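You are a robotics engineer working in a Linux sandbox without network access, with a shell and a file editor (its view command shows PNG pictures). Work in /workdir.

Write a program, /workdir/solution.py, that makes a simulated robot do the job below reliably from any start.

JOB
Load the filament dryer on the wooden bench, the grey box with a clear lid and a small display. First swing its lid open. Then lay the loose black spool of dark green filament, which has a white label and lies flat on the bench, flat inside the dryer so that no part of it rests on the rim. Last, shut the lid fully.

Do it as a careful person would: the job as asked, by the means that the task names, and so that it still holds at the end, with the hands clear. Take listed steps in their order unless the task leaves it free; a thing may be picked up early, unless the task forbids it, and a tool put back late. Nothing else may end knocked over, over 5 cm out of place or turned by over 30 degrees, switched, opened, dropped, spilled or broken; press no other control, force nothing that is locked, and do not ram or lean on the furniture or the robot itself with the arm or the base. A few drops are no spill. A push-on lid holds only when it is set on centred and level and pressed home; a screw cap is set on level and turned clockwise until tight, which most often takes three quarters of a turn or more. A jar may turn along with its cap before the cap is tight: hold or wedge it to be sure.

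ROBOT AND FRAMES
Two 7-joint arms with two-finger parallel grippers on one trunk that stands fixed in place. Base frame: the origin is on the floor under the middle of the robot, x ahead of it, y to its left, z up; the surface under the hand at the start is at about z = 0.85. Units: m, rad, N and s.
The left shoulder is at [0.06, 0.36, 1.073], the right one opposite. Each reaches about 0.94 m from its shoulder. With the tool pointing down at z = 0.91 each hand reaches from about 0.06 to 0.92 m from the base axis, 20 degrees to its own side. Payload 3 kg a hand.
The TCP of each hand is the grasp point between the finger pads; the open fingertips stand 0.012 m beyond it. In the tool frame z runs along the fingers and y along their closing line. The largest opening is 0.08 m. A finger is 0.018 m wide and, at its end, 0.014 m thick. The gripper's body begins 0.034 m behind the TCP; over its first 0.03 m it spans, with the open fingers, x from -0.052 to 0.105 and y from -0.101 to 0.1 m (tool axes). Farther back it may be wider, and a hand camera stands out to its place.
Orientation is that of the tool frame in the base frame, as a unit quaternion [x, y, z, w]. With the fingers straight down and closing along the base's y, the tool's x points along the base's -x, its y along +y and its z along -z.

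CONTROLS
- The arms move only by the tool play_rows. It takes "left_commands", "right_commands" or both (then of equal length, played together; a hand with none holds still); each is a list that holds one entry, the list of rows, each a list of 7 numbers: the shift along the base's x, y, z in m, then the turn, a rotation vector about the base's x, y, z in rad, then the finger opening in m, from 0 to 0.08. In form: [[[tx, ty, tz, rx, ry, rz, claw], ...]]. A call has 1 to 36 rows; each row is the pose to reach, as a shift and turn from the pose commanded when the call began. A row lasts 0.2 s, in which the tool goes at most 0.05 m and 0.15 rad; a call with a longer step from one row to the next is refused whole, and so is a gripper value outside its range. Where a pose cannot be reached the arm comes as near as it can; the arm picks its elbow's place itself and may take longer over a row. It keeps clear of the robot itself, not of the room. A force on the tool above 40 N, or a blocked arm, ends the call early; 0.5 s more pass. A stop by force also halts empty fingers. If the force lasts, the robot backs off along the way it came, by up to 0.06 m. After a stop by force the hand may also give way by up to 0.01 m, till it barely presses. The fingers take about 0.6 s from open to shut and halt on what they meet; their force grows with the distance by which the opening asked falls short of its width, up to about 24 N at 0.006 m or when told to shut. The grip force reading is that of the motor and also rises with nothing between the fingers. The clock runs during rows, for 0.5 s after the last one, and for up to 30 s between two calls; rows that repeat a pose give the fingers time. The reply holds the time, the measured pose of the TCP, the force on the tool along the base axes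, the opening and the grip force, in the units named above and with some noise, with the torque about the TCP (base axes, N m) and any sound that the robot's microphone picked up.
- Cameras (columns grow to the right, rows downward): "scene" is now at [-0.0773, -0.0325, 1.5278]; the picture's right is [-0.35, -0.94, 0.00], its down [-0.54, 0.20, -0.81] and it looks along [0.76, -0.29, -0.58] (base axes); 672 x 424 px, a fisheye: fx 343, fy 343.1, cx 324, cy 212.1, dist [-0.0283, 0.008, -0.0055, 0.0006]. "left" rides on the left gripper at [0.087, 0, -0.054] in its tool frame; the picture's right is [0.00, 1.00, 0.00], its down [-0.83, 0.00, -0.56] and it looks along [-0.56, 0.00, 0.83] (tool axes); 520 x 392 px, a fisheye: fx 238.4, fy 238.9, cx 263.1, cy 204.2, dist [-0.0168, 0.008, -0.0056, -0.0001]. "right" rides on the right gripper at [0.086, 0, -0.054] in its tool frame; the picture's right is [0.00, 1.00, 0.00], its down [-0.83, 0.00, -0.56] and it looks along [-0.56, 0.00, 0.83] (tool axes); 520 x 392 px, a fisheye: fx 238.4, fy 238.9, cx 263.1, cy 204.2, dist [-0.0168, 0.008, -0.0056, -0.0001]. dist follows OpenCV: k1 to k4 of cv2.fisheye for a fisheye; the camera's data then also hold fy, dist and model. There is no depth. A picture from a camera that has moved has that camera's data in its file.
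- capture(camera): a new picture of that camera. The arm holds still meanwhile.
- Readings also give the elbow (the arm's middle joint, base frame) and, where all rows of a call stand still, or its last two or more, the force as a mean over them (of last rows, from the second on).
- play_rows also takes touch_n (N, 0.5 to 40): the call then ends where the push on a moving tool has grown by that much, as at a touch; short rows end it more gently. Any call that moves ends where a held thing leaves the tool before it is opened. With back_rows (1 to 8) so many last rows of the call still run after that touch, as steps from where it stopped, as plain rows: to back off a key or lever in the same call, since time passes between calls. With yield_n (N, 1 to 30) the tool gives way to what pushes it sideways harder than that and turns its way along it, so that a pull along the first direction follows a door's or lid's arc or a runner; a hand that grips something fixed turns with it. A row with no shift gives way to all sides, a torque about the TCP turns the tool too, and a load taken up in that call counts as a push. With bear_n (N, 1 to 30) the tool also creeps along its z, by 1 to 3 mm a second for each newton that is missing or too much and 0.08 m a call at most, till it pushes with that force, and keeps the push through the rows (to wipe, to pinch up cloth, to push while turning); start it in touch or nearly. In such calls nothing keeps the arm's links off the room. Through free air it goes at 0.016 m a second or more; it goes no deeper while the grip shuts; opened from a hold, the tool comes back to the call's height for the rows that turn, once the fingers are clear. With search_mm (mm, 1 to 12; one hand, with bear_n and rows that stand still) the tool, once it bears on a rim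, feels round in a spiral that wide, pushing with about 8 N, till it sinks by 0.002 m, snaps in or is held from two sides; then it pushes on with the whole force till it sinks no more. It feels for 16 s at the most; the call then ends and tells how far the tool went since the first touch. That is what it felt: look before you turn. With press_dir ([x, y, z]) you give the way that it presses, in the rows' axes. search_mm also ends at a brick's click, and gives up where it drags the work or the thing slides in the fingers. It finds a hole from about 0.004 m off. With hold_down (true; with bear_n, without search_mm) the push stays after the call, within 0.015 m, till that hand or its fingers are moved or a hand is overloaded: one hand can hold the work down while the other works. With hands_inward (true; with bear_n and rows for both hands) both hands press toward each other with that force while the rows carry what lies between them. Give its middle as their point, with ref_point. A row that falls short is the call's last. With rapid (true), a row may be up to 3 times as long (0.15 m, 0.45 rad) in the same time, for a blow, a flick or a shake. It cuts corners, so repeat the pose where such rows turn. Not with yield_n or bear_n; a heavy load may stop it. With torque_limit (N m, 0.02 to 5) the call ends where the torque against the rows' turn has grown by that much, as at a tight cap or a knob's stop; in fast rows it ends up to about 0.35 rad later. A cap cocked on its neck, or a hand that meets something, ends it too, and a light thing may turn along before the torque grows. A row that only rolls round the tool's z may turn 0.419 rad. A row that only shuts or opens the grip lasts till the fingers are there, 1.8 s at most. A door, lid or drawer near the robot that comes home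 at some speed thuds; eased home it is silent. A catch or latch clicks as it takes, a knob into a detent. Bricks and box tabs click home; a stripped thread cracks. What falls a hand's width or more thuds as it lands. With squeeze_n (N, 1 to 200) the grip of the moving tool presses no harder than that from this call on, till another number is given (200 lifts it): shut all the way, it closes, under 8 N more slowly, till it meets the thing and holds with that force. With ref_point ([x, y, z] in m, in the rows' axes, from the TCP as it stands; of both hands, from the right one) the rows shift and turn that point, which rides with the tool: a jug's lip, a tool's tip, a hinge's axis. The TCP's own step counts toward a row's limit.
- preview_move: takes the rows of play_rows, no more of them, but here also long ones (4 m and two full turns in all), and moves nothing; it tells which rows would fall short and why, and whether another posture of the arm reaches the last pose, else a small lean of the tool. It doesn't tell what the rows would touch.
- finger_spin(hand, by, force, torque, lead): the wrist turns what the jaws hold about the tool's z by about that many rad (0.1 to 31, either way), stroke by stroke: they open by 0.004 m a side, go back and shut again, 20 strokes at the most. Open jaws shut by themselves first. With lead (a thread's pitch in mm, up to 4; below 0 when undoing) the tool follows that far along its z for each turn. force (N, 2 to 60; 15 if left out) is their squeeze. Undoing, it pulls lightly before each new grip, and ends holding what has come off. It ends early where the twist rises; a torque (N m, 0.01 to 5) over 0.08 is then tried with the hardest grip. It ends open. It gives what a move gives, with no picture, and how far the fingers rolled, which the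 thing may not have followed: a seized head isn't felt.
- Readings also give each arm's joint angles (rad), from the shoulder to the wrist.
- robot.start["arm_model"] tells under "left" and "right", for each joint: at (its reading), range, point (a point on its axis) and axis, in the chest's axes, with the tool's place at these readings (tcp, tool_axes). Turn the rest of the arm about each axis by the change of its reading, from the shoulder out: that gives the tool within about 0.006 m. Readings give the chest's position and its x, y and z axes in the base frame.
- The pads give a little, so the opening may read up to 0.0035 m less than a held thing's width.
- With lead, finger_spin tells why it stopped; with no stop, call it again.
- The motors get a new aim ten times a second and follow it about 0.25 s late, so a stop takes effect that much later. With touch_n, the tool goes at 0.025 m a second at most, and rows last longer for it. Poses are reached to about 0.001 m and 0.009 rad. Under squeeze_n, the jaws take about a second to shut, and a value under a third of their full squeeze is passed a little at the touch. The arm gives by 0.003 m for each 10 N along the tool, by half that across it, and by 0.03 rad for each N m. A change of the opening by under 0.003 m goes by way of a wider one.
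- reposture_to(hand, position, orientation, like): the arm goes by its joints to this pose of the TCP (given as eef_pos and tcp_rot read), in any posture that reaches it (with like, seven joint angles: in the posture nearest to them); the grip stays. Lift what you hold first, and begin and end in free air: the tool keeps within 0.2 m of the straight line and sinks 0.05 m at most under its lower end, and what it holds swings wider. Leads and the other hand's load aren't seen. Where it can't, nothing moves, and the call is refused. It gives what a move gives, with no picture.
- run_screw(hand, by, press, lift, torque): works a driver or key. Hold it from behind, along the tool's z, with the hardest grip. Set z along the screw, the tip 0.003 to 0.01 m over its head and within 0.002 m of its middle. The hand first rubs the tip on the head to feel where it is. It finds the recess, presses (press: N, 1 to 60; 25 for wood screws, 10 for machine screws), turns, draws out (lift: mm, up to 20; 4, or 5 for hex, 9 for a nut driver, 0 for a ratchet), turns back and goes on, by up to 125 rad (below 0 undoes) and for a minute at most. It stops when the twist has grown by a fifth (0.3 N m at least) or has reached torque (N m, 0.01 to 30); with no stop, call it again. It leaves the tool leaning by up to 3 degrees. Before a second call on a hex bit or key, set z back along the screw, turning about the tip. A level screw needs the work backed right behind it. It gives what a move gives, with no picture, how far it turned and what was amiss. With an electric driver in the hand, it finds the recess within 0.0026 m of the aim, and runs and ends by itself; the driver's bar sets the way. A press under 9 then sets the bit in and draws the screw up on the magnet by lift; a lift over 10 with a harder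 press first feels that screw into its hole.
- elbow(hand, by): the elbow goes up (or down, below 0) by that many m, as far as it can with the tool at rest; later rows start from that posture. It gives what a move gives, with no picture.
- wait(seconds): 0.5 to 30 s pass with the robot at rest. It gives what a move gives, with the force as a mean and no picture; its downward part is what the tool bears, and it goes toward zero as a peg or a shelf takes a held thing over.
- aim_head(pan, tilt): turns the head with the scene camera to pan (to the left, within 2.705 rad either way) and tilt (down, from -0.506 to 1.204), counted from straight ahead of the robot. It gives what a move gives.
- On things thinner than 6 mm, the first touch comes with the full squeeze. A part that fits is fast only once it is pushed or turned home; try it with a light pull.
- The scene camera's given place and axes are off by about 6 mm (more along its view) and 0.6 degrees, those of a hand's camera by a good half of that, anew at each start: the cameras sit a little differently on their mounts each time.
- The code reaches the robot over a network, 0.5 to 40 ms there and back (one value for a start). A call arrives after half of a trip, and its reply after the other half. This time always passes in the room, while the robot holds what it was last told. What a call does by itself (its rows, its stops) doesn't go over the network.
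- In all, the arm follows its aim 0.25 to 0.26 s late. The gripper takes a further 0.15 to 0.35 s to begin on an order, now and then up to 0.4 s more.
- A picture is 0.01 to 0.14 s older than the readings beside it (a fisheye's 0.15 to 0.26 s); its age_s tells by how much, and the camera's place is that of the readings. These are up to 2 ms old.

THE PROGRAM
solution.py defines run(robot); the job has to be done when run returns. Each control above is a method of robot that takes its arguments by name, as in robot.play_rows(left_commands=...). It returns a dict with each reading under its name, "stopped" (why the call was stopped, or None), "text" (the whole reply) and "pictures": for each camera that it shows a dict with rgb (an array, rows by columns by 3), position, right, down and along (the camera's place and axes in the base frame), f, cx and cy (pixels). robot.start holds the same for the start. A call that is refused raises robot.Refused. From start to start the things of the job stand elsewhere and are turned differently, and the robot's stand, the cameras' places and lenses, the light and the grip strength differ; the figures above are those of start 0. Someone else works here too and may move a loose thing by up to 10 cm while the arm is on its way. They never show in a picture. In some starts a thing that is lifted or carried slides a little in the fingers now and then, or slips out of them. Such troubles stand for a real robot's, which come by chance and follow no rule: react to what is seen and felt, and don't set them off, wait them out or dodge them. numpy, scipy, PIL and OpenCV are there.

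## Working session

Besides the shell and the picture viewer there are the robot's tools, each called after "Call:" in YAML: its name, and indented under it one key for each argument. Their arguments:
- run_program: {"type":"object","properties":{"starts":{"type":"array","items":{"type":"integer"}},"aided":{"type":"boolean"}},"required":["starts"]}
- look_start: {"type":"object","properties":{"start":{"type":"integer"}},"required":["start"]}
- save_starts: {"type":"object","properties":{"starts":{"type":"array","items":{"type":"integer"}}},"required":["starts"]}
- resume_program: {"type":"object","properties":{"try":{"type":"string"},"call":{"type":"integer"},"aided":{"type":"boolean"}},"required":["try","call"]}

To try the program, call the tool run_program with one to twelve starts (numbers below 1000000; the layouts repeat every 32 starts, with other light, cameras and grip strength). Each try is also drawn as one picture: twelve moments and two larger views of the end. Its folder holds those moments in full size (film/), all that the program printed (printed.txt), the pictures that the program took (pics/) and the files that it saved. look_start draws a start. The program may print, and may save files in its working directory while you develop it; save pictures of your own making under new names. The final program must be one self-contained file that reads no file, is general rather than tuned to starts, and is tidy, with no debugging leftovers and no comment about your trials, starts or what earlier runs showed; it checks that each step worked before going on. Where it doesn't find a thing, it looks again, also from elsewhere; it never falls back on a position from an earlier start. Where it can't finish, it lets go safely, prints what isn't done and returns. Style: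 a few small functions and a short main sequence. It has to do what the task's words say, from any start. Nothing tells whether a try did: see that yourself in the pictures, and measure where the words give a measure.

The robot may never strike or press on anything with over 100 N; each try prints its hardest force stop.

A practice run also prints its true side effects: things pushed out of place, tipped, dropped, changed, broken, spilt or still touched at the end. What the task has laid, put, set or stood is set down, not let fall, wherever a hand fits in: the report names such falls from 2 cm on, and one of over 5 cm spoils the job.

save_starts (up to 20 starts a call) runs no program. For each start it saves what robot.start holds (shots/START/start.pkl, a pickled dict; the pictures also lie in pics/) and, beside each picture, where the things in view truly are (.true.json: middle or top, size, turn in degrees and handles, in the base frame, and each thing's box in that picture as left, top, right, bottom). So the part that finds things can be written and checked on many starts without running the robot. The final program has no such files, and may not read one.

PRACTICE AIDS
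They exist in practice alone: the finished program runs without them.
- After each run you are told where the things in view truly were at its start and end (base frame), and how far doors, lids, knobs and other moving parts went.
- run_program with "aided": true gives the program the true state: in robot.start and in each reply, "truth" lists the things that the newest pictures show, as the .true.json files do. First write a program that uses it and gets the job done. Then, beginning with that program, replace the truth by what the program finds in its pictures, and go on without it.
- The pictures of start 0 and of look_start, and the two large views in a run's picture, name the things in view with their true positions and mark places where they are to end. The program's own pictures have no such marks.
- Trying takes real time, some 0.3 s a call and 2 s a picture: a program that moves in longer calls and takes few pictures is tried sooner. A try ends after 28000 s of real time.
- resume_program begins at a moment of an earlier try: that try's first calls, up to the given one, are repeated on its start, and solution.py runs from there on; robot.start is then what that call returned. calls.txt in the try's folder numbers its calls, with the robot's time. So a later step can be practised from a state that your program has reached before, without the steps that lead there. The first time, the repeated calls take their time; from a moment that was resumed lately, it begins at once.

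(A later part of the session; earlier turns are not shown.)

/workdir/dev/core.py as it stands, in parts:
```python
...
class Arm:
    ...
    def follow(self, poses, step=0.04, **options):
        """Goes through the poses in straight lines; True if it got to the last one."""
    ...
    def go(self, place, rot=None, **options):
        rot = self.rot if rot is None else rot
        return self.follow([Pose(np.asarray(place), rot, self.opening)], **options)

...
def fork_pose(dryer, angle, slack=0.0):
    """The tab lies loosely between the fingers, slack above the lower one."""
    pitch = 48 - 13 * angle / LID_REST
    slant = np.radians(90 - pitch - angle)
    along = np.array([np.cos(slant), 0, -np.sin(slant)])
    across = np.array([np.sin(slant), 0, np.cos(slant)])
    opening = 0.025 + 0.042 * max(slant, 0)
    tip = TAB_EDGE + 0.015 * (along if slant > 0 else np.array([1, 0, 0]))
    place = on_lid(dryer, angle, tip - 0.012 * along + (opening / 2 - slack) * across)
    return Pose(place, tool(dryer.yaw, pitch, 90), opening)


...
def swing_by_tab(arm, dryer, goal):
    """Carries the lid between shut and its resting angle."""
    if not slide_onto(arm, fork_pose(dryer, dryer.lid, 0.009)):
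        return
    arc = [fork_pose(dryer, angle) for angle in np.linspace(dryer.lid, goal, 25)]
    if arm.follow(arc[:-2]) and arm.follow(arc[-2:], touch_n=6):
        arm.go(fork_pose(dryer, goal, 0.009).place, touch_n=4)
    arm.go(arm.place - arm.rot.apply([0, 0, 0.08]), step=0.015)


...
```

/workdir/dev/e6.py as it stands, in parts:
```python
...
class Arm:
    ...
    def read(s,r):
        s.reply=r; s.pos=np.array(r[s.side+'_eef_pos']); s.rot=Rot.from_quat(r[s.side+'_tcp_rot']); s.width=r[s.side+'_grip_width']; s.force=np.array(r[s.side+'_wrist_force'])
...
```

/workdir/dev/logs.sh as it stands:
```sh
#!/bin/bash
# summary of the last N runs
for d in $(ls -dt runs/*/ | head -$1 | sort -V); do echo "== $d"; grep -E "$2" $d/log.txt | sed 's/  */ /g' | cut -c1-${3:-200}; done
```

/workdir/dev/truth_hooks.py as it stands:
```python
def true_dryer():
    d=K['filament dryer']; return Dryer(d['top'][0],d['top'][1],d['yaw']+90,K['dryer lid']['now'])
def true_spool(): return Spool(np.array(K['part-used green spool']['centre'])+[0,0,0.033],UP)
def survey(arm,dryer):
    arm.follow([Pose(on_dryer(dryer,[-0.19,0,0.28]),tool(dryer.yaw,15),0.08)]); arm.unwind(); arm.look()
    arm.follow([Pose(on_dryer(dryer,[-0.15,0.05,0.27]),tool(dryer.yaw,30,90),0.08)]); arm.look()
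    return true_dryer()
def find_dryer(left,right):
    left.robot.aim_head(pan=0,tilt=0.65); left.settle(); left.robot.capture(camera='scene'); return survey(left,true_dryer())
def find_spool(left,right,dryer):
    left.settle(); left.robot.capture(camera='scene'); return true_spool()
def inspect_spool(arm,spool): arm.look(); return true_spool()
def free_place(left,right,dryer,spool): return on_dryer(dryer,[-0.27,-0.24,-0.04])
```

```bash
cd /workdir; grep -E "swing_by_tab|slide" runs/013_start38/log.txt | sed 's/  */ /g' | cut -c1-210 | tail -8; grep -E "swing_by_tab" runs/013_start38/log.txt | sed 's/  */ /g' | cut -c1-210 | head -4; awk '$2>158 && $2<169' runs/013_start38/calls.txt
```

```text
133.7 l slide_onto p=[0.923 0.21 1.129] F=[ 0.4 0.2 -0.2] w=0.0399 el=[0.34 0.33 1.25] q=[ 0.1 0.7 0.1 1.2 -1. 0.2 1. ] 
135.6 l slide_onto p=[0.952 0.211 1.113] F=[0.6 0. 0.5] w=0.0399 el=[0.36 0.34 1.21] q=[ 0. 0.9 0.2 1. -0.9 0.2 0.9] 
156.6 l slide_onto p=[0.809 0.102 1.249] F=[-0.4 -0.1 -0.1] w=0.0256 el=[0.27 0.28 1.32] q=[ 0.4 0.5 -0. 1.2 -0.2 0.9 -1.1] 
157.5 l slide_onto p=[0.832 0.102 1.215] F=[-0.1 1. 0.2] w=0.0256 el=[0.28 0.28 1.3 ] q=[ 0.4 0.6 -0. 1.1 -0.2 0.9 -1.1] 
159.5 l slide_onto p=[0.853 0.101 1.185] F=[0.2 0.5 0.7] w=0.0256 el=[0.3 0.27 1.27] q=[ 0.4 0.7 -0. 1. -0.2 0.9 -1.1] 
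165.1 l swing_by_tab p=[0.647 0.103 1. ] F=[-0.5 -0.5 -0.5] w=0.0554 el=[0.19 0.29 1.36] q=[ 0.7 0.2 -0.3 2.1 -1.5 0.2 0.2] 
166.3 l swing_by_tab p=[0.644 0.102 0.991] F=[-2.7 -0.9 -0.5] w=0.0541 el=[0.19 0.29 1.36] q=[ 0.7 0.2 -0.3 2.1 -1.5 0.2 0.2] STOP the force on the tool changed by as much as was asked; the commanded 
168.1 l swing_by_tab p=[0.587 0.102 1.045] F=[-0.5 0.1 0.1] w=0.0562 el=[0.13 0.33 1.39] q=[ 0.7 -0. -0.3 2.3 -1.4 0.3 0.1] ['heard: thud']
 22.1 l swing_by_tab p=[0.83 0.102 1.184] F=[ 0.9 0.1 -0.6] w=0.0255 el=[0.29 0.31 1.3 ] q=[ 0.1 0.6 0.4 1.2 -0.6 0.9 -0.9] 
 23.8 l swing_by_tab p=[0.859 0.101 1.19 ] F=[0. 0.5 0.1] w=0.0255 el=[0.32 0.3 1.26] q=[ 0.1 0.7 0.4 1. -0.6 1. -1. ] 
 24.6 l swing_by_tab p=[0.85 0.103 1.185] F=[ 0.7 -0.2 1.2] w=0.0255 el=[0.31 0.31 1.27] q=[ 0.1 0.7 0.4 1.1 -0.6 0.9 -1. ] 
 26.5 l swing_by_tab p=[0.804 0.103 1.251] F=[ 0.2 -0.8 -1.2] w=0.0255 el=[0.27 0.31 1.32] q=[ 0.1 0.5 0.5 1.2 -0.5 1. -1. ] 
95 159.5 s play_rows
96 165.1 s play_rows
97 166.3 s play_rows
98 168.1 s play_rows
```

```bash
cd /workdir; python3 - <<'E'
s=open('dev/core.py').read()
s=s.replace("opening = 0.025 + 0.042 * max(slant, 0)","opening = 0.025 if angle > 30 else 0.055    # wide enough to pass over the lid's top")
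s=s.replace("""    if arm.follow(arc[:-2]) and arm.follow(arc[-2:], touch_n=6):
        arm.go(fork_pose(dryer, goal, 0.009).place, touch_n=4)
""","""    if arm.follow(arc[:-2]):
        arm.follow(arc[-2:] + [fork_pose(dryer, goal, 0.009)], step=0.004)
""")
open('dev/core.py','w').write(s)
E
cat dev/core.py dev/log_hooks.py dev/truth_hooks.py > solution.py
```

```text
(no output)
```

Call:
run_program:
  starts: [32,37,39,46,47,49,50,57]
  aided: true

```text
start 32: the program ran to its end; ended at 161 s after 92 calls; force stops 0; side effects: none; picture: runs/014_start32/film.png
truly, at the start (base frame, m): dryer lid middle [0.665, 0.14, 0.952], turned to -0.0 degrees (shut 0.0, open 105.0); part-used green spool middle [0.421, -0.135, 0.883], turned 75.0 degrees; filament dryer top [0.67, 0.14, 0.89], turned -90.0 degrees; lid middle [0.52, 0.43, 0.918], turned -90.0 degrees
truly, at the end (base frame, m): dryer lid middle [0.665, 0.141, 0.952], turned to -0.0 degrees (shut 0.0, open 105.0); part-used green spool middle [0.672, 0.14, 0.923], turned 75.0 degrees; heat dial middle [0.507, 0.115, 0.896], turned to -0.0 degrees (shut -60.0, open 60.0); start key middle [0.512, 0.05, 0.891], slid to -0.0 (shut 0.0, open 0.003); filament dryer middle [0.642, 0.14, 0.881], turned -90.0 degrees; bead dish middle [0.625, 0.325, 0.871], turned -90.0 degrees; lid middle [0.52, 0.43, 0.918], turned -90.0 degrees; gift tin middle [0.52, 0.43, 0.88], turned -90.0 degrees; beaker of drying beads middle [0.69, 0.43, 0.898], turned -90.0 degrees
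truly, parts that move: dryer lid turns from 0 (shut) to 105 (open) degrees: -0 at the start, -0 to 105 on the way, -0 at the end; heat dial turns from -60 (shut) to 60 (open) degrees: -0 at the start, -0 to -0 on the way, -0 at the end; start key slides from 0 (shut) to 3 (open) mm: -0 at the start, -0 to -0 on the way, -0 at the end

start 37: the program ran to its end; ended at 163 s after 92 calls; force stops 0; side effects: none; picture: runs/014_start37/film.png
truly, at the start (base frame, m): dryer lid middle [0.715, 0.14, 0.952], turned to -0.0 degrees (shut 0.0, open 105.0); part-used green spool middle [0.502, -0.153, 0.883], turned -10.0 degrees; filament dryer top [0.72, 0.14, 0.89], turned -90.0 degrees
truly, at the end (base frame, m): dryer lid middle [0.716, 0.14, 0.952], turned to -0.0 degrees (shut 0.0, open 105.0); part-used green spool middle [0.721, 0.141, 0.923], turned -10.0 degrees; heat dial middle [0.557, 0.115, 0.896], turned to -0.0 degrees (shut -60.0, open 60.0); start key middle [0.562, 0.05, 0.891], slid to -0.0 (shut 0.0, open 0.003); filament dryer middle [0.692, 0.14, 0.881], turned -90.0 degrees; bead dish middle [0.675, 0.325, 0.871], turned -90.0 degrees; lid middle [0.57, 0.43, 0.918], turned -90.0 degrees; gift tin middle [0.57, 0.43, 0.88], turned -90.0 degrees; beaker of drying beads middle [0.74, 0.43, 0.898], turned -90.0 degrees
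truly, parts that move: dryer lid turns from 0 (shut) to 105 (open) degrees: -0 at the start, -0 to 105 on the way, -0 at the end; heat dial turns from -60 (shut) to 60 (open) degrees: -0 at the start, -0 to -0 on the way, -0 at the end; start key slides from 0 (shut) to 3 (open) mm: -0 at the start, -0 to -0 on the way, -0 at the end

start 39: the program ran to its end; ended at 157 s after 92 calls; force stops 0; side effects: none; picture: runs/014_start39/film.png
truly, at the start (base frame, m): dryer lid middle [0.715, 0.09, 0.952], turned to -0.0 degrees (shut 0.0, open 105.0); part-used green spool middle [0.512, -0.197, 0.883], turned 29.0 degrees; filament dryer top [0.72, 0.09, 0.89], turned -90.0 degrees
truly, at the end (base frame, m): dryer lid middle [0.716, 0.09, 0.952], turned to -0.0 degrees (shut 0.0, open 105.0); part-used green spool middle [0.72, 0.089, 0.923], turned 29.0 degrees; heat dial middle [0.557, 0.065, 0.896], turned to 0.0 degrees (shut -60.0, open 60.0); start key middle [0.562, 0.0, 0.891], slid to -0.0 (shut 0.0, open 0.003); filament dryer middle [0.692, 0.09, 0.881], turned -90.0 degrees; bead dish middle [0.675, 0.275, 0.871], turned -90.0 degrees; lid middle [0.57, 0.38, 0.918], turned -90.0 degrees; gift tin middle [0.57, 0.38, 0.88], turned -90.0 degrees; beaker of drying beads middle [0.74, 0.38, 0.898], turned -90.0 degrees
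truly, parts that move: dryer lid turns from 0 (shut) to 105 (open) degrees: -0 at the start, -0 to 105 on the way, -0 at the end; heat dial turns from -60 (shut) to 60 (open) degrees: -0 at the start, -0 to -0 on the way, 0 at the end; start key slides from 0 (shut) to 3 (open) mm: -0 at the start, -0 to -0 on the way, -0 at the end

start 46: the program ran to its end; ended at 162 s after 92 calls; force stops 0; side effects: none; picture: runs/014_start46/film.png
truly, at the start (base frame, m): dryer lid middle [0.665, 0.14, 0.952], turned to -0.0 degrees (shut 0.0, open 105.0); part-used green spool middle [0.364, -0.126, 0.883], turned -11.0 degrees; filament dryer top [0.67, 0.14, 0.89], turned -90.0 degrees; lid middle [0.52, 0.43, 0.918], turned -90.0 degrees; bead dish middle [0.625, 0.325, 0.871], turned -90.0 degrees
truly, at the end (base frame, m): dryer lid middle [0.666, 0.14, 0.952], turned to -0.0 degrees (shut 0.0, open 105.0); part-used green spool middle [0.671, 0.137, 0.923], turned -10.0 degrees; heat dial middle [0.507, 0.115, 0.896], turned to -0.0 degrees (shut -60.0, open 60.0); start key middle [0.512, 0.05, 0.891], slid to -0.0 (shut 0.0, open 0.003); filament dryer middle [0.642, 0.14, 0.881], turned -90.0 degrees; bead dish middle [0.625, 0.325, 0.871], turned -90.0 degrees; lid middle [0.52, 0.43, 0.918], turned -90.0 degrees; gift tin middle [0.52, 0.43, 0.88], turned -90.0 degrees; beaker of drying beads middle [0.69, 0.43, 0.898], turned -90.0 degrees
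truly, parts that move: dryer lid turns from 0 (shut) to 105 (open) degrees: -0 at the start, -0 to 105 on the way, -0 at the end; heat dial turns from -60 (shut) to 60 (open) degrees: -0 at the start, -0 to -0 on the way, -0 at the end; start key slides from 0 (shut) to 3 (open) mm: -0 at the start, -0 to -0 on the way, -0 at the end

start 47: the program ran to its end; ended at 189 s after 105 calls; force stops 0; side effects: none; picture: runs/014_start47/film.png
truly, at the start (base frame, m): dryer lid middle [0.715, 0.19, 0.952], turned to -0.0 degrees (shut 0.0, open 105.0); part-used green spool middle [0.428, -0.094, 0.883], turned -149.0 degrees; filament dryer top [0.72, 0.19, 0.89], turned -90.0 degrees; lid middle [0.57, 0.48, 0.918], turned -90.0 degrees
truly, at the end (base frame, m): dryer lid middle [0.715, 0.19, 0.952], turned to -0.0 degrees (shut 0.0, open 105.0); part-used green spool middle [0.721, 0.191, 0.923], turned -149.0 degrees; heat dial middle [0.557, 0.165, 0.896], turned to -0.0 degrees (shut -60.0, open 60.0); start key middle [0.562, 0.1, 0.891], slid to -0.0 (shut 0.0, open 0.003); filament dryer middle [0.692, 0.19, 0.881], turned -90.0 degrees; bead dish middle [0.675, 0.375, 0.871], turned -90.0 degrees; lid middle [0.57, 0.48, 0.918], turned -90.0 degrees; gift tin middle [0.57, 0.48, 0.88], turned -90.0 degrees; beaker of drying beads middle [0.74, 0.48, 0.898], turned -90.0 degrees
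truly, parts that move: dryer lid turns from 0 (shut) to 105 (open) degrees: -0 at the start, -0 to 105 on the way, -0 at the end; heat dial turns from -60 (shut) to 60 (open) degrees: -0 at the start, -0 to -0 on the way, -0 at the end; start key slides from 0 (shut) to 3 (open) mm: -0 at the start, -0 to -0 on the way, -0 at the end

start 49: the program ran to its end; ended at 187 s after 105 calls; force stops 0; side effects: none; picture: runs/014_start49/film.png
truly, at the start (base frame, m): dryer lid middle [0.765, 0.14, 0.952], turned to -0.0 degrees (shut 0.0, open 105.0); part-used green spool middle [0.722, -0.113, 0.883], turned -6.0 degrees; filament dryer top [0.77, 0.14, 0.89], turned -90.0 degrees; lid middle [0.62, 0.43, 0.918], turned -90.0 degrees
truly, at the end (base frame, m): dryer lid middle [0.766, 0.14, 0.952], turned to -0.0 degrees (shut 0.0, open 105.0); part-used green spool middle [0.774, 0.141, 0.923], turned -6.0 degrees; heat dial middle [0.607, 0.115, 0.896], turned to 0.0 degrees (shut -60.0, open 60.0); start key middle [0.612, 0.05, 0.891], slid to -0.0 (shut 0.0, open 0.003); filament dryer middle [0.742, 0.14, 0.881], turned -90.0 degrees; bead dish middle [0.725, 0.325, 0.871], turned -90.0 degrees; lid middle [0.62, 0.43, 0.918], turned -90.0 degrees; gift tin middle [0.62, 0.43, 0.88], turned -90.0 degrees; beaker of drying beads middle [0.79, 0.43, 0.898], turned -90.0 degrees
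truly, parts that move: dryer lid turns from 0 (shut) to 105 (open) degrees: -0 at the start, -0 to 105 on the way, -0 at the end; heat dial turns from -60 (shut) to 60 (open) degrees: -0 at the start, -0 to -0 on the way, 0 at the end; start key slides from 0 (shut) to 3 (open) mm: -0 at the start, -0 to -0 on the way, -0 at the end

start 50: the program ran to its end; ended at 194 s after 114 calls; force stops 0; side effects: none; picture: runs/014_start50/film.png
truly, at the start (base frame, m): dryer lid middle [0.765, 0.09, 0.952], turned to -0.0 degrees (shut 0.0, open 105.0); part-used green spool middle [0.708, -0.192, 0.883], turned -109.0 degrees; filament dryer top [0.77, 0.09, 0.89], turned -90.0 degrees
truly, at the end (base frame, m): dryer lid middle [0.766, 0.09, 0.952], turned to -0.0 degrees (shut 0.0, open 105.0); part-used green spool middle [0.771, 0.092, 0.923], turned -112.0 degrees; heat dial middle [0.607, 0.065, 0.896], turned to 0.0 degrees (shut -60.0, open 60.0); start key middle [0.612, 0.0, 0.891], slid to -0.0 (shut 0.0, open 0.003); filament dryer middle [0.742, 0.09, 0.881], turned -90.0 degrees; bead dish middle [0.725, 0.275, 0.871], turned -90.0 degrees; lid middle [0.62, 0.38, 0.918], turned -90.0 degrees; gift tin middle [0.62, 0.38, 0.88], turned -90.0 degrees; beaker of drying beads middle [0.79, 0.38, 0.898], turned -90.0 degrees
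truly, parts that move: dryer lid turns from 0 (shut) to 105 (open) degrees: -0 at the start, -0 to 105 on the way, -0 at the end; heat dial turns from -60 (shut) to 60 (open) degrees: -0 at the start, -0 to -0 on the way, 0 at the end; start key slides from 0 (shut) to 3 (open) mm: -0 at the start, -0 to -0 on the way, -0 at the end

start 57: the program ran to its end; ended at 159 s after 91 calls; force stops 0; side effects: none; picture: runs/014_start57/film.png
truly, at the start (base frame, m): dryer lid middle [0.715, 0.19, 0.952], turned to -0.0 degrees (shut 0.0, open 105.0); part-used green spool middle [0.584, -0.099, 0.883], turned 9.0 degrees; filament dryer top [0.72, 0.19, 0.89], turned -90.0 degrees
truly, at the end (base frame, m): dryer lid middle [0.715, 0.19, 0.952], turned to -0.0 degrees (shut 0.0, open 105.0); part-used green spool middle [0.718, 0.187, 0.923], turned 8.0 degrees; heat dial middle [0.557, 0.165, 0.896], turned to 0.0 degrees (shut -60.0, open 60.0); start key middle [0.562, 0.1, 0.891], slid to -0.0 (shut 0.0, open 0.003); filament dryer middle [0.692, 0.19, 0.881], turned -90.0 degrees; bead dish middle [0.675, 0.375, 0.871], turned -90.0 degrees; lid middle [0.57, 0.48, 0.918], turned -90.0 degrees; gift tin middle [0.57, 0.48, 0.88], turned -90.0 degrees; beaker of drying beads middle [0.74, 0.48, 0.898], turned -90.0 degrees
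truly, parts that move: dryer lid turns from 0 (shut) to 105 (open) degrees: -0 at the start, -0 to 105 on the way, -0 at the end; heat dial turns from -60 (shut) to 60 (open) degrees: -0 at the start, -0 to -0 on the way, 0 at the end; start key slides from 0 (shut) to 3 (open) mm: -0 at the start, -0 to -0 on the way, -0 at the end
```

```bash
cd /workdir; dev/logs.sh 8 "\['|STOP|inspect" 150 | grep -v "unwind.*OOR" | sed 's/el=.*q=[^]]*]//;s/the force on the tool changed.*/touch/;s/TRUE lid.*spool/spool/'
```

```text
== runs/014_start32/
 shot 9 inspect_spool spool [0.421, -0.135, 0.883] 0
 90.6 l carry p=[0.671 0.141 0.951] F=[-0.6 0.4 -0.6] w=0.0251  STOP the force on the tool change
 shot 10 inspect_spool spool [0.672, 0.14, 0.923] 0
== runs/014_start37/
 shot 9 inspect_spool spool [0.502, -0.153, 0.883] 0
 90.5 l carry p=[0.721 0.141 0.952] F=[ 0.6 -0.3 -1.5] w=0.0256  STOP touch
 shot 10 inspect_spool spool [0.721, 0.141, 0.923] 0
== runs/014_start39/
 shot 9 inspect_spool spool [0.512, -0.197, 0.883] 0
 88.3 l carry p=[0.721 0.089 0.952] F=[ 0.9 0.2 -1.2] w=0.0237  STOP touch
 shot 10 inspect_spool spool [0.72, 0.089, 0.923] 0
== runs/014_start46/
 shot 9 inspect_spool spool [0.364, -0.126, 0.883] 0
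 90.9 l carry p=[0.67 0.14 0.952] F=[ 0.2 -0.2 -0.2] w=0.024  STOP touch
 shot 10 inspect_spool spool [0.671, 0.137, 0.923] 0
== runs/014_start47/
 shot 9 inspect_spool spool [0.428, -0.094, 0.883] 0
 92.9 l carry p=[0.721 0.19 0.951] F=[-0.6 0.2 -1.7] w=0.0234  STOP touch
 shot 10 inspect_spool spool [0.721, 0.191, 0.923] 0
== runs/014_start49/
 shot 9 inspect_spool spool [0.722, -0.113, 0.883] 0
 90.3 r carry p=[ 0.502 -0.101 0.912] F=[ 0.7 0.9 -0.8] w=0.0234  STOP the force on the tool chan
 shot 10 inspect_spool spool [0.501, -0.101, 0.883] 0
120.0 l carry p=[0.773 0.141 0.952] F=[-0.3 0.4 -1.6] w=0.0239  STOP the force on the tool change
 shot 11 inspect_spool spool [0.774, 0.141, 0.923] 0
== runs/014_start50/
 shot 9 inspect_spool spool [0.708, -0.192, 0.883] 0
 91.1 r carry p=[ 0.501 -0.151 0.911] F=[-0.6 -0.6 -1.3] w=0.0241  STOP the force on the tool ch
 shot 10 inspect_spool spool [0.501, -0.151, 0.883] 0
105.7 l hold_spool p=[ 0.5 -0.152 0.928] F=[-0.4 0. -0.4] w=0.0001  STOP the force on the tool cha
 shot 11 inspect_spool spool [0.549, -0.173, 0.883] 0
 shot 12 inspect_spool spool [0.549, -0.173, 0.883] 0
128.6 l carry p=[0.77 0.089 0.952] F=[ 0.7 0.4 -0.7] w=0.0242  STOP touch
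 shot 13 inspect_spool spool [0.771, 0.092, 0.923] 0
== runs/014_start57/
 shot 9 inspect_spool spool [0.584, -0.099, 0.883] 0
 90.4 l carry p=[0.72 0.189 0.952] F=[ 0.3 -0.5 -1.4] w=0.0251  STOP touch
 shot 10 inspect_spool spool [0.718, 0.187, 0.923] 0
```

```bash
cd /workdir; ls; ls dev; cat dev/core.py
```

```text
dev
pics
runs
shots
solution.py
start0
base.py
core.py
e1.py
e2.py
e3.py
e4.py
e5.py
e6.py
geo.py
lib.py
log_hooks.py
logs.sh
m.png
m1.png
m2.png
mont.py
show.py
summ.py
t1.py
t2.py
truth_hooks.py
"""Opens the filament dryer, lays the spool in its tray and shuts the lid.

Lengths are in m and angles in degrees. The dryer's frame has its origin in the
middle of the tray floor, x toward the hinge, y to the left and z up. The lid's
frame has its origin on the hinge and the same axes while the lid is shut.
"""
from collections import namedtuple

import cv2
import numpy as np
from scipy.optimize import least_squares
from scipy.spatial.transform import Rotation

BENCH_Z = 0.85
TRAY_Z = BENCH_Z + 0.04
RIM_Z = TRAY_Z + 0.023
TRAY_HALF = 0.115
HINGE = np.array([0.126, 0.0, 0.023])
TAB_EDGE = np.array([-0.275, 0.012, 0.041])     # lid frame: under the tab's front edge
SIDE_WALL = np.array([-0.208, 0.1205, 0.003])   # lid frame: near the left wall's free end
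LID_REST = 72.0    # balanced over its hinge, the lid stays put here
LID_OPEN = 105.0

SPOOL_RADIUS, BORE_RADIUS, SPOOL_HEIGHT = 0.1, 0.026, 0.066
BORE_DEPTH = 0.004   # the TCP goes this far into the bore
SPREAD = 0.04        # a wider opening than the bore allows
REACH = 0.765        # from the shoulder, with the fingers pointing down
UP = np.array([0.0, 0.0, 1.0])

Pose = namedtuple("Pose", "place rot opening")
Dryer = namedtuple("Dryer", "x y yaw lid")
Spool = namedtuple("Spool", "top axis")


class Unfinished(Exception):
    """The job cannot be carried on."""


# ---------------------------------------------------------------- frames

def turn(axis, angle):
    return Rotation.from_euler(axis, angle, degrees=True)


def tool(yaw=0.0, pitch=0.0, roll=0.0):
    """Fingers down, rolled about themselves, leaning forward by pitch, heading yaw."""
    return turn("z", yaw) * turn("y", 180 - pitch) * turn("z", roll)


def on_dryer(dryer, points):
    return turn("z", dryer.yaw).apply(points) + [dryer.x, dryer.y, TRAY_Z]


def on_lid(dryer, angle, points):
    return on_dryer(dryer, HINGE + turn("y", angle).apply(points))


def drawn_back(pose, distance):
    return pose._replace(place=pose.place - pose.rot.apply([0, 0, distance]))


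# ---------------------------------------------------------------- arms

class Arm:
    """One arm, moved through poses given in the base frame."""

    def __init__(self, robot, side):
        self.robot, self.side, self.opening = robot, side, 0.08
        self.shoulder = np.array(robot.start["arm_model"][side]["point"][0][:2])
        self.note(robot.start)

    def note(self, reply):
        self.place = np.array(reply[self.side + "_eef_pos"])
        self.rot = Rotation.from_quat(reply[self.side + "_tcp_rot"])
        self.width = reply[self.side + "_grip_width"]
        self.force = np.array(reply[self.side + "_wrist_force"])
        self.joints = np.array(reply[self.side + "_joint angles"])
        self.stopped = reply["stopped"]

    def play(self, rows, **options):
        self.opening = rows[-1][6]
        self.note(self.robot.play_rows(**{self.side + "_commands": [rows]}, **options))

    def follow(self, poses, step=0.04, **options):
        """Goes through the poses in straight lines; True if it got to the last one."""
        origin = last = Pose(self.place, self.rot, self.opening)
        path = []
        for pose in poses:
            shift, twist = pose.place - last.place, (pose.rot * last.rot.inv()).as_rotvec()
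            count = int(max(np.linalg.norm(shift) / step, np.linalg.norm(twist) / 0.12)) + 1
            path += [Pose(last.place + shift * k, Rotation.from_rotvec(twist * k) * last.rot,
                          pose.opening) for k in np.arange(1, count + 1) / count]
            last = pose
        for first in range(0, len(path), 36):
            part = path[first:first + 36]
            self.play([np.r_[p.place - origin.place, (p.rot * origin.rot.inv()).as_rotvec(),
                             p.opening].tolist() for p in part], **options)
            origin = part[-1]
            if self.stopped or np.linalg.norm(self.place - origin.place) > 0.008:
                return False
        return True

    def go(self, place, rot=None, **options):
        rot = self.rot if rot is None else rot
        return self.follow([Pose(np.asarray(place), rot, self.opening)], **options)

    def grip(self, opening, **options):
        self.play([[0, 0, 0, 0, 0, 0, opening]] * 2, **options)

    def settle(self):
        self.note(self.robot.wait(seconds=0.5))

    def look(self):
        self.settle()
        return self.robot.capture(camera=self.side)["pictures"][self.side]

    def reaches(self, place):
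        return np.linalg.norm(place[:2] - self.shoulder) <= REACH

    def unwind(self):
        """Raises the elbow and takes shoulder and wrist away from their joint limits."""
        self.note(self.robot.elbow(hand=self.side, by=0.3))
        if np.abs(self.joints[[0, 2, 4]]).max() > 1.0:
            self.note(self.robot.reposture_to(
                hand=self.side, position=self.place.tolist(),
                orientation=self.rot.as_quat().tolist(), like=[0, 0, 0, 1.8, 0, 1.3, 0]))

    def park(self):
        """Goes up and out to its own side, clear of the bench and the other arm."""
        if self.place[2] < 1.1:
            self.go([*self.place[:2], 1.1])
        self.go([0.35, 0.5 * np.sign(self.shoulder[1]), 1.3], tool())


#VISION

# ---------------------------------------------------------------- the lid

def fork_pose(dryer, angle, slack=0.0):
    """The tab lies loosely between the fingers, slack above the lower one."""
    pitch = 48 - 13 * angle / LID_REST
    slant = np.radians(90 - pitch - angle)
    along = np.array([np.cos(slant), 0, -np.sin(slant)])
    across = np.array([np.sin(slant), 0, np.cos(slant)])
    opening = 0.025 if angle > 30 else 0.055    # wide enough to pass over the lid's top
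    tip = TAB_EDGE + 0.015 * (along if slant > 0 else np.array([1, 0, 0]))
    place = on_lid(dryer, angle, tip - 0.012 * along + (opening / 2 - slack) * across)
    return Pose(place, tool(dryer.yaw, pitch, 90), opening)


def pinch_pose(dryer, angle, opening):
    return Pose(on_lid(dryer, angle, SIDE_WALL), tool(dryer.yaw, 63), opening)


def slide_onto(arm, pose):
    """Comes in along the fingers, the last part by touch; backs out if it meets anything."""
    if (arm.follow([drawn_back(pose, 0.08)]) and arm.follow([drawn_back(pose, 0.035)])
            and arm.follow([pose], touch_n=3)):
        return True
    arm.go(arm.place - arm.rot.apply([0, 0, 0.06]))
    return False


def swing_by_tab(arm, dryer, goal):
    """Carries the lid between shut and its resting angle."""
    if not slide_onto(arm, fork_pose(dryer, dryer.lid, 0.009)):
        return
    arc = [fork_pose(dryer, angle) for angle in np.linspace(dryer.lid, goal, 25)]
    if arm.follow(arc[:-2]):
        arm.follow(arc[-2:] + [fork_pose(dryer, goal, 0.009)], step=0.004)
    arm.go(arm.place - arm.rot.apply([0, 0, 0.08]), step=0.015)


def swing_by_wall(arm, dryer, goal):
    """Carries the lid between its resting angle and wide open, where the tab is out of reach."""
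    start = pinch_pose(dryer, dryer.lid, 0.04)
    if not slide_onto(arm, start):
        return
    arm.grip(0.0, squeeze_n=4)
    arm.grip(0.0, yield_n=1.5)
    if 0.0015 < arm.width < 0.008:
        sideways = arm.rot.apply([0, 1, 0])
        offset = sideways * ((arm.place - start.place) @ sideways)
        arc = [pinch_pose(dryer, angle, 0.0) for angle in np.linspace(dryer.lid, goal, 16)]
        arm.follow([pose._replace(place=pose.place + offset) for pose in arc])
    arm.grip(0.04, squeeze_n=200)
    arm.go(arm.place - arm.rot.apply([0, 0, 0.07]), step=0.02)


def open_lid(arm, dryer):
    for _ in range(6):
        if dryer.lid > LID_OPEN - 5:
            return dryer
        if dryer.lid < LID_REST - 12:
            swing_by_tab(arm, dryer, LID_REST)
        else:
            swing_by_wall(arm, dryer, LID_OPEN - 1.5)
        dryer = survey(arm, dryer)
    raise Unfinished("the lid would not open")


def shut_lid(arm, dryer):
    for _ in range(6):
        if dryer.lid < 1.5:
            return dryer
        if dryer.lid > LID_REST + 4:
            swing_by_wall(arm, dryer, LID_REST)
        else:
            swing_by_tab(arm, dryer, 0.0)
        dryer = survey(arm, dryer)
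    raise Unfinished("the lid would not shut")


# ---------------------------------------------------------------- the spool

def hover_pose(spool):
    lean = Rotation.align_vectors(spool.axis, UP)[0]
    return Pose(spool.top + 0.11 * spool.axis, lean * tool(), 0.0)


def hold_spool(arm, spool):
    """Puts the shut fingers into the bore and spreads them; True if they bear on it."""
    above = hover_pose(spool)
    if (arm.go(spool.top + 0.03 * spool.axis, above.rot)
            and arm.go(spool.top - BORE_DEPTH * spool.axis, touch_n=5)):
        arm.grip(SPREAD)
        if holding(arm):
            return True
    return False


def holding(arm):
    return 0.012 < arm.width < SPREAD - 0.008


def carry(arm, goal):
    """Carries the held spool over the height of the rim and sets it down on the point goal."""
    height = max(arm.place[2] + 0.01, RIM_Z + 0.02 + SPOOL_HEIGHT - BORE_DEPTH)
    for place, rot in (([*arm.place[:2], height], None), ([*goal[:2], height], tool())):
        if not (arm.go(place, rot, step=0.025) and holding(arm)):
            break
    floor = goal[2] + SPOOL_HEIGHT - BORE_DEPTH
    if holding(arm):
        arm.go([*arm.place[:2], floor - 0.012], touch_n=6)


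def let_go(arm):
    arm.grip(0.0)
    arm.go(arm.place - arm.rot.apply([0, 0, 0.11]))


def in_tray(spool, dryer):
    offset = turn("z", -dryer.yaw).apply(spool.top - on_dryer(dryer, [0, 0, SPOOL_HEIGHT]))
    return (np.abs(offset[:2]).max() < TRAY_HALF - SPOOL_RADIUS + 0.003
            and abs(offset[2]) < 0.01 and spool.axis[2] > np.cos(np.radians(4)))


def load_spool(left, right, dryer):
    """The left hand loads; the right one first fetches a spool that lies too far for it."""
    spool, arm = find_spool(left, right, dryer), left
    for _ in range(10):
        nearer = left if left.reaches(spool.top) else right
        if nearer is not arm:
            arm.park()
            arm = nearer
        arm.follow([hover_pose(spool)])
        seen = inspect_spool(arm, spool)
        if seen is None:
            spool = find_spool(left, right, dryer)
            continue
        if in_tray(seen, dryer):
            return
        moved, spool = np.linalg.norm(seen.top - spool.top), seen
        if moved > 0.03:
            continue
        if hold_spool(arm, spool):
            goal = on_dryer(dryer, [0, 0, 0]) if arm is left else free_place(left, right, dryer, spool)
            carry(arm, goal)
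            spool = Spool(arm.place + BORE_DEPTH * UP, UP)
        let_go(arm)
    raise Unfinished("the spool does not lie in the dryer")


# ---------------------------------------------------------------- the job

def run(robot):
    left, right = Arm(robot, "left"), Arm(robot, "right")
    try:
        right.park()
        dryer = open_lid(left, find_dryer(left, right))
        load_spool(left, right, dryer)
        shut_lid(left, survey(left, dryer))
    except (Unfinished, robot.Refused) as reason:
        print("Not done:", reason)
```

```bash
cd /workdir; cat dev/log_hooks.py dev/truth_hooks.py dev/geo.py dev/show.py dev/logs.sh; ls runs; ls runs/014_start32; nproc; free -g
```

```text
# ======================= DEV HOOKS
import pickle, time
LOG=open('log.txt','w'); K={}; NS=[0]
def log(*a): LOG.write(' '.join(map(str,a))+'\n'); LOG.flush()
_note=Arm.note
def note(s,r):
    _note(s,r); import sys
    f=sys._getframe(1); names=[]
    while f and len(names)<6: names.append(f.f_code.co_name); f=f.f_back
    tag=next((n for n in names if n not in('play','follow','go','grip','settle','look','note')),'')
    ex=[l[:170].replace('hand out of reach, approached as far as the arm can','OOR') for l in r['text'].split('\n') if (':' not in l[:25] or 'sound' in l.lower() or 'hear' in l.lower()) and 'joints allow' not in l and 'stopped in' not in l]
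    if names[0]!='settle' or ex: log(f"{r['clock']:5.1f} {s.side[0]} {tag} p={np.round(s.place,3)} F={s.force} w={s.width} el={np.round(r[s.side+'_elbow'],2)} q={np.round(s.joints,1)}",'STOP '+r['stopped'].split(':',1)[-1][:70] if r['stopped'] else '',ex or '')
Arm.note=note
class Spy:
    def __init__(s,robot): s._r=robot; s._see(robot.start)
    def _see(s,r): K.update({t['name']:t for t in r.get('truth') or [] if t['name']!='filament dryer' or 'top' in t})
    def __getattr__(s,n): return getattr(s._r,n)
    def capture(s,camera):
        import sys
        r=s._r.capture(camera=camera); s._see(r); NS[0]+=1
        f=sys._getframe(1)
        while f.f_code.co_name in('look','<listcomp>','<genexpr>'): f=f.f_back
        pickle.dump((r['pictures'][camera],dict(K)),open(f'{NS[0]:02d}_{f.f_code.co_name}_{camera}.pkl','wb'))
        if K:
            t=K.get('part-used green spool',{}); log('    shot',NS[0],f.f_code.co_name,'TRUE lid',K['dryer lid']['now'],'dryer',K['filament dryer']['top'],K['filament dryer']['yaw']+90,'spool',t.get('centre'),t.get('tilt'))
        return r
_run=run
def run(robot): _run(Spy(robot))
def true_dryer():
    d=K['filament dryer']; return Dryer(d['top'][0],d['top'][1],d['yaw']+90,K['dryer lid']['now'])
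def true_spool(): return Spool(np.array(K['part-used green spool']['centre'])+[0,0,0.033],UP)
def survey(arm,dryer):
    arm.follow([Pose(on_dryer(dryer,[-0.19,0,0.28]),tool(dryer.yaw,15),0.08)]); arm.unwind(); arm.look()
    arm.follow([Pose(on_dryer(dryer,[-0.15,0.05,0.27]),tool(dryer.yaw,30,90),0.08)]); arm.look()
    return true_dryer()
def find_dryer(left,right):
    left.robot.aim_head(pan=0,tilt=0.65); left.settle(); left.robot.capture(camera='scene'); return survey(left,true_dryer())
def find_spool(left,right,dryer):
    left.settle(); left.robot.capture(camera='scene'); return true_spool()
def inspect_spool(arm,spool): arm.look(); return true_spool()
def free_place(left,right,dryer,spool): return on_dryer(dryer,[-0.27,-0.24,-0.04])
import numpy as np,cv2,pickle
def project(pic,P):
    d=np.asarray(P,float)-pic['position']
    x,y,z=d@pic['right'],d@pic['down'],d@pic['along']
    r=np.hypot(x,y)+1e-12; t=np.arctan2(r,z); k=pic['dist']
    s=t*(1+k[0]*t**2+k[1]*t**4+k[2]*t**6+k[3]*t**8)/r
    return np.stack([pic['cx']+pic['f']*x*s,pic['cy']+pic['fy']*y*s],-1)
def rays(pic,uv):
    uv=np.asarray(uv,float); a=(uv[...,0]-pic['cx'])/pic['f']; b=(uv[...,1]-pic['cy'])/pic['fy']
    td=np.hypot(a,b)+1e-12; t=td.copy(); k=pic['dist']
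    for _ in range(10): t=td/(1+k[0]*t**2+k[1]*t**4+k[2]*t**6+k[3]*t**8)
    s=np.sin(t)/td
    return (a*s)[...,None]*pic['right']+(b*s)[...,None]*pic['down']+np.cos(t)[...,None]*pic['along']
def tri(obs):
    A=np.zeros((3,3));b=np.zeros(3)
    for pic,uv in obs:
        d=rays(pic,uv);M=np.eye(3)-np.outer(d,d);A+=M;b+=M@pic['position']
    p=np.linalg.solve(A,b); return p,[np.round(project(pic,p)-uv,1) for pic,uv in obs]
def plane(pic,o,ex,ey,xr,yr,res=0.0005,grid=0.01):
    xs=np.arange(*xr,res);ys=np.arange(*yr,res)
    P=np.array(o)+xs[None,:,None]*np.array(ex)+ys[:,None,None]*np.array(ey)
    uv=project(pic,P).astype(np.float32)
    im=cv2.remap(pic['rgb'],uv[...,0],uv[...,1],cv2.INTER_CUBIC)
    if grid:
        for v in np.arange(np.ceil(xr[0]/grid),xr[1]/grid):
            c=int(round((v*grid-xr[0])/res)); cv2.line(im,(c,0),(c,14 if v%5==0 else 6),(255,0,0),1)
            if v%5==0: cv2.putText(im,f'{v*grid*1000:.0f}',(c+2,24),0,0.4,(255,0,0),1)
        for v in np.arange(np.ceil(yr[0]/grid),yr[1]/grid):
            c=int(round((v*grid-yr[0])/res)); cv2.line(im,(0,c),(14 if v%5==0 else 6,c),(255,0,0),1)
            if v%5==0: cv2.putText(im,f'{v*grid*1000:.0f}',(16,c+4),0,0.4,(255,0,0),1)
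    return im
def load(f): return pickle.load(open(f,'rb'))[0]
def wire(pic,segs,sc=3,col=(255,0,0),im=None):
    if im is None: im=cv2.resize(pic['rgb'],None,fx=sc,fy=sc,interpolation=cv2.INTER_CUBIC)
    for a,b in segs:
        P=np.linspace(a,b,20); uv=(project(pic,P)+0.5)*sc-0.5
        cv2.polylines(im,[np.round(uv*16).astype(np.int32)],False,col,1,cv2.LINE_AA,4)
    return im
def box(lo,hi):
    import itertools
    C=list(itertools.product(*zip(lo,hi)))
    return [(np.array(a),np.array(b)) for a,b in itertools.combinations(C,2) if sum(x!=y for x,y in zip(a,b))==1]
import pickle,sys,numpy as np,cv2
sys.path.insert(0,'dev'); from mont import mont
sc=float(sys.argv[1]); cols=int(sys.argv[2]); ims=[]
for f in sys.argv[3:]:
    im=pickle.load(open(f,'rb'))[0]['rgb'] if f.endswith('pkl') else cv2.imread(f)[:,:,::-1]
    ims.append(cv2.resize(im,None,fx=sc,fy=sc,interpolation=cv2.INTER_CUBIC if sc>1 else cv2.INTER_AREA))
mont(ims,cols,'dev/m.png')
#!/bin/bash
# summary of the last N runs
for d in $(ls -dt runs/*/ | head -$1 | sort -V); do echo "== $d"; grep -E "$2" $d/log.txt | sed 's/  */ /g' | cut -c1-${3:-200}; done
003_start0
004_start0
005_start0
006_start0
007_start0
007_start1
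008_start3
009_start3
011_start38
012_start38
013_start38
014_start32
014_start37
014_start39
014_start46
014_start47
014_start49
014_start50
014_start57
01_find_dryer_scene.pkl
02_survey_left.pkl
03_survey_left.pkl
04_survey_left.pkl
05_survey_left.pkl
06_survey_left.pkl
07_survey_left.pkl
08_find_spool_scene.pkl
09_inspect_spool_left.pkl
10_inspect_spool_left.pkl
11_survey_left.pkl
12_survey_left.pkl
13_survey_left.pkl
14_survey_left.pkl
15_survey_left.pkl
16_survey_left.pkl
calls.txt
film
film.png
log.txt
pics
printed.txt
solution.py
2
               total        used        free      shared  buff/cache   available
Mem:               3           0           3           0           0           3
Swap:              0           0           0
```

```bash
cd /workdir; python dev/show.py 1 2 runs/014_start32/01*.pkl runs/014_start32/08*.pkl runs/014_start37/01*.pkl runs/014_start37/08*.pkl runs/014_start46/01*.pkl runs/014_start57/08*.pkl; cp dev/m.png dev/m1.png; python dev/show.py 1 3 runs/014_start32/0[2-7]*.pkl runs/014_start32/09*.pkl runs/014_start32/10*.pkl runs/014_start32/11*.pkl; ls shots/0 shots/0/pics; cat shots/0/pics/*scene.true.json | head -80
```

```text
shots/0:
pics
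start.pkl

shots/0/pics:
000_left.json
000_left.png
000_left.true.json
000_right.json
000_right.png
000_right.true.json
000_scene.json
000_scene.png
000_scene.true.json
{"time_s": 0.0, "things": [{"name": "dryer lid", "centre": [0.665, 0.14, 0.952], "handles": [[0.533, 0.14, 0.957]], "moves": "turns", "axis": [0.0, 1.0, 0.0], "pivot": [0.796, 0.14, 0.913], "now": -0.0, "shut_open": [0.0, 105.0], "box": [122, 206, 223, 303]}, {"name": "part-used green spool", "centre": [0.421, -0.135, 0.883], "size": [0.2, 0.2, 0.066], "yaw": 75.0, "tilt": 0, "foot_top_z": [0.85, 0.916], "box": [251, 267, 339, 352]}, {"name": "filament dryer", "top": [0.67, 0.14, 0.89], "size": [0.23, 0.23], "yaw": -90.0}, {"name": "lid", "centre": [0.52, 0.43, 0.918], "size": [0.096, 0.096, 0.044], "yaw": -90.0, "tilt": 0, "foot_top_z": [0.896, 0.94], "handles": [[0.52, 0.43, 0.935]], "box": [62, 296, 100, 338]}]}
```

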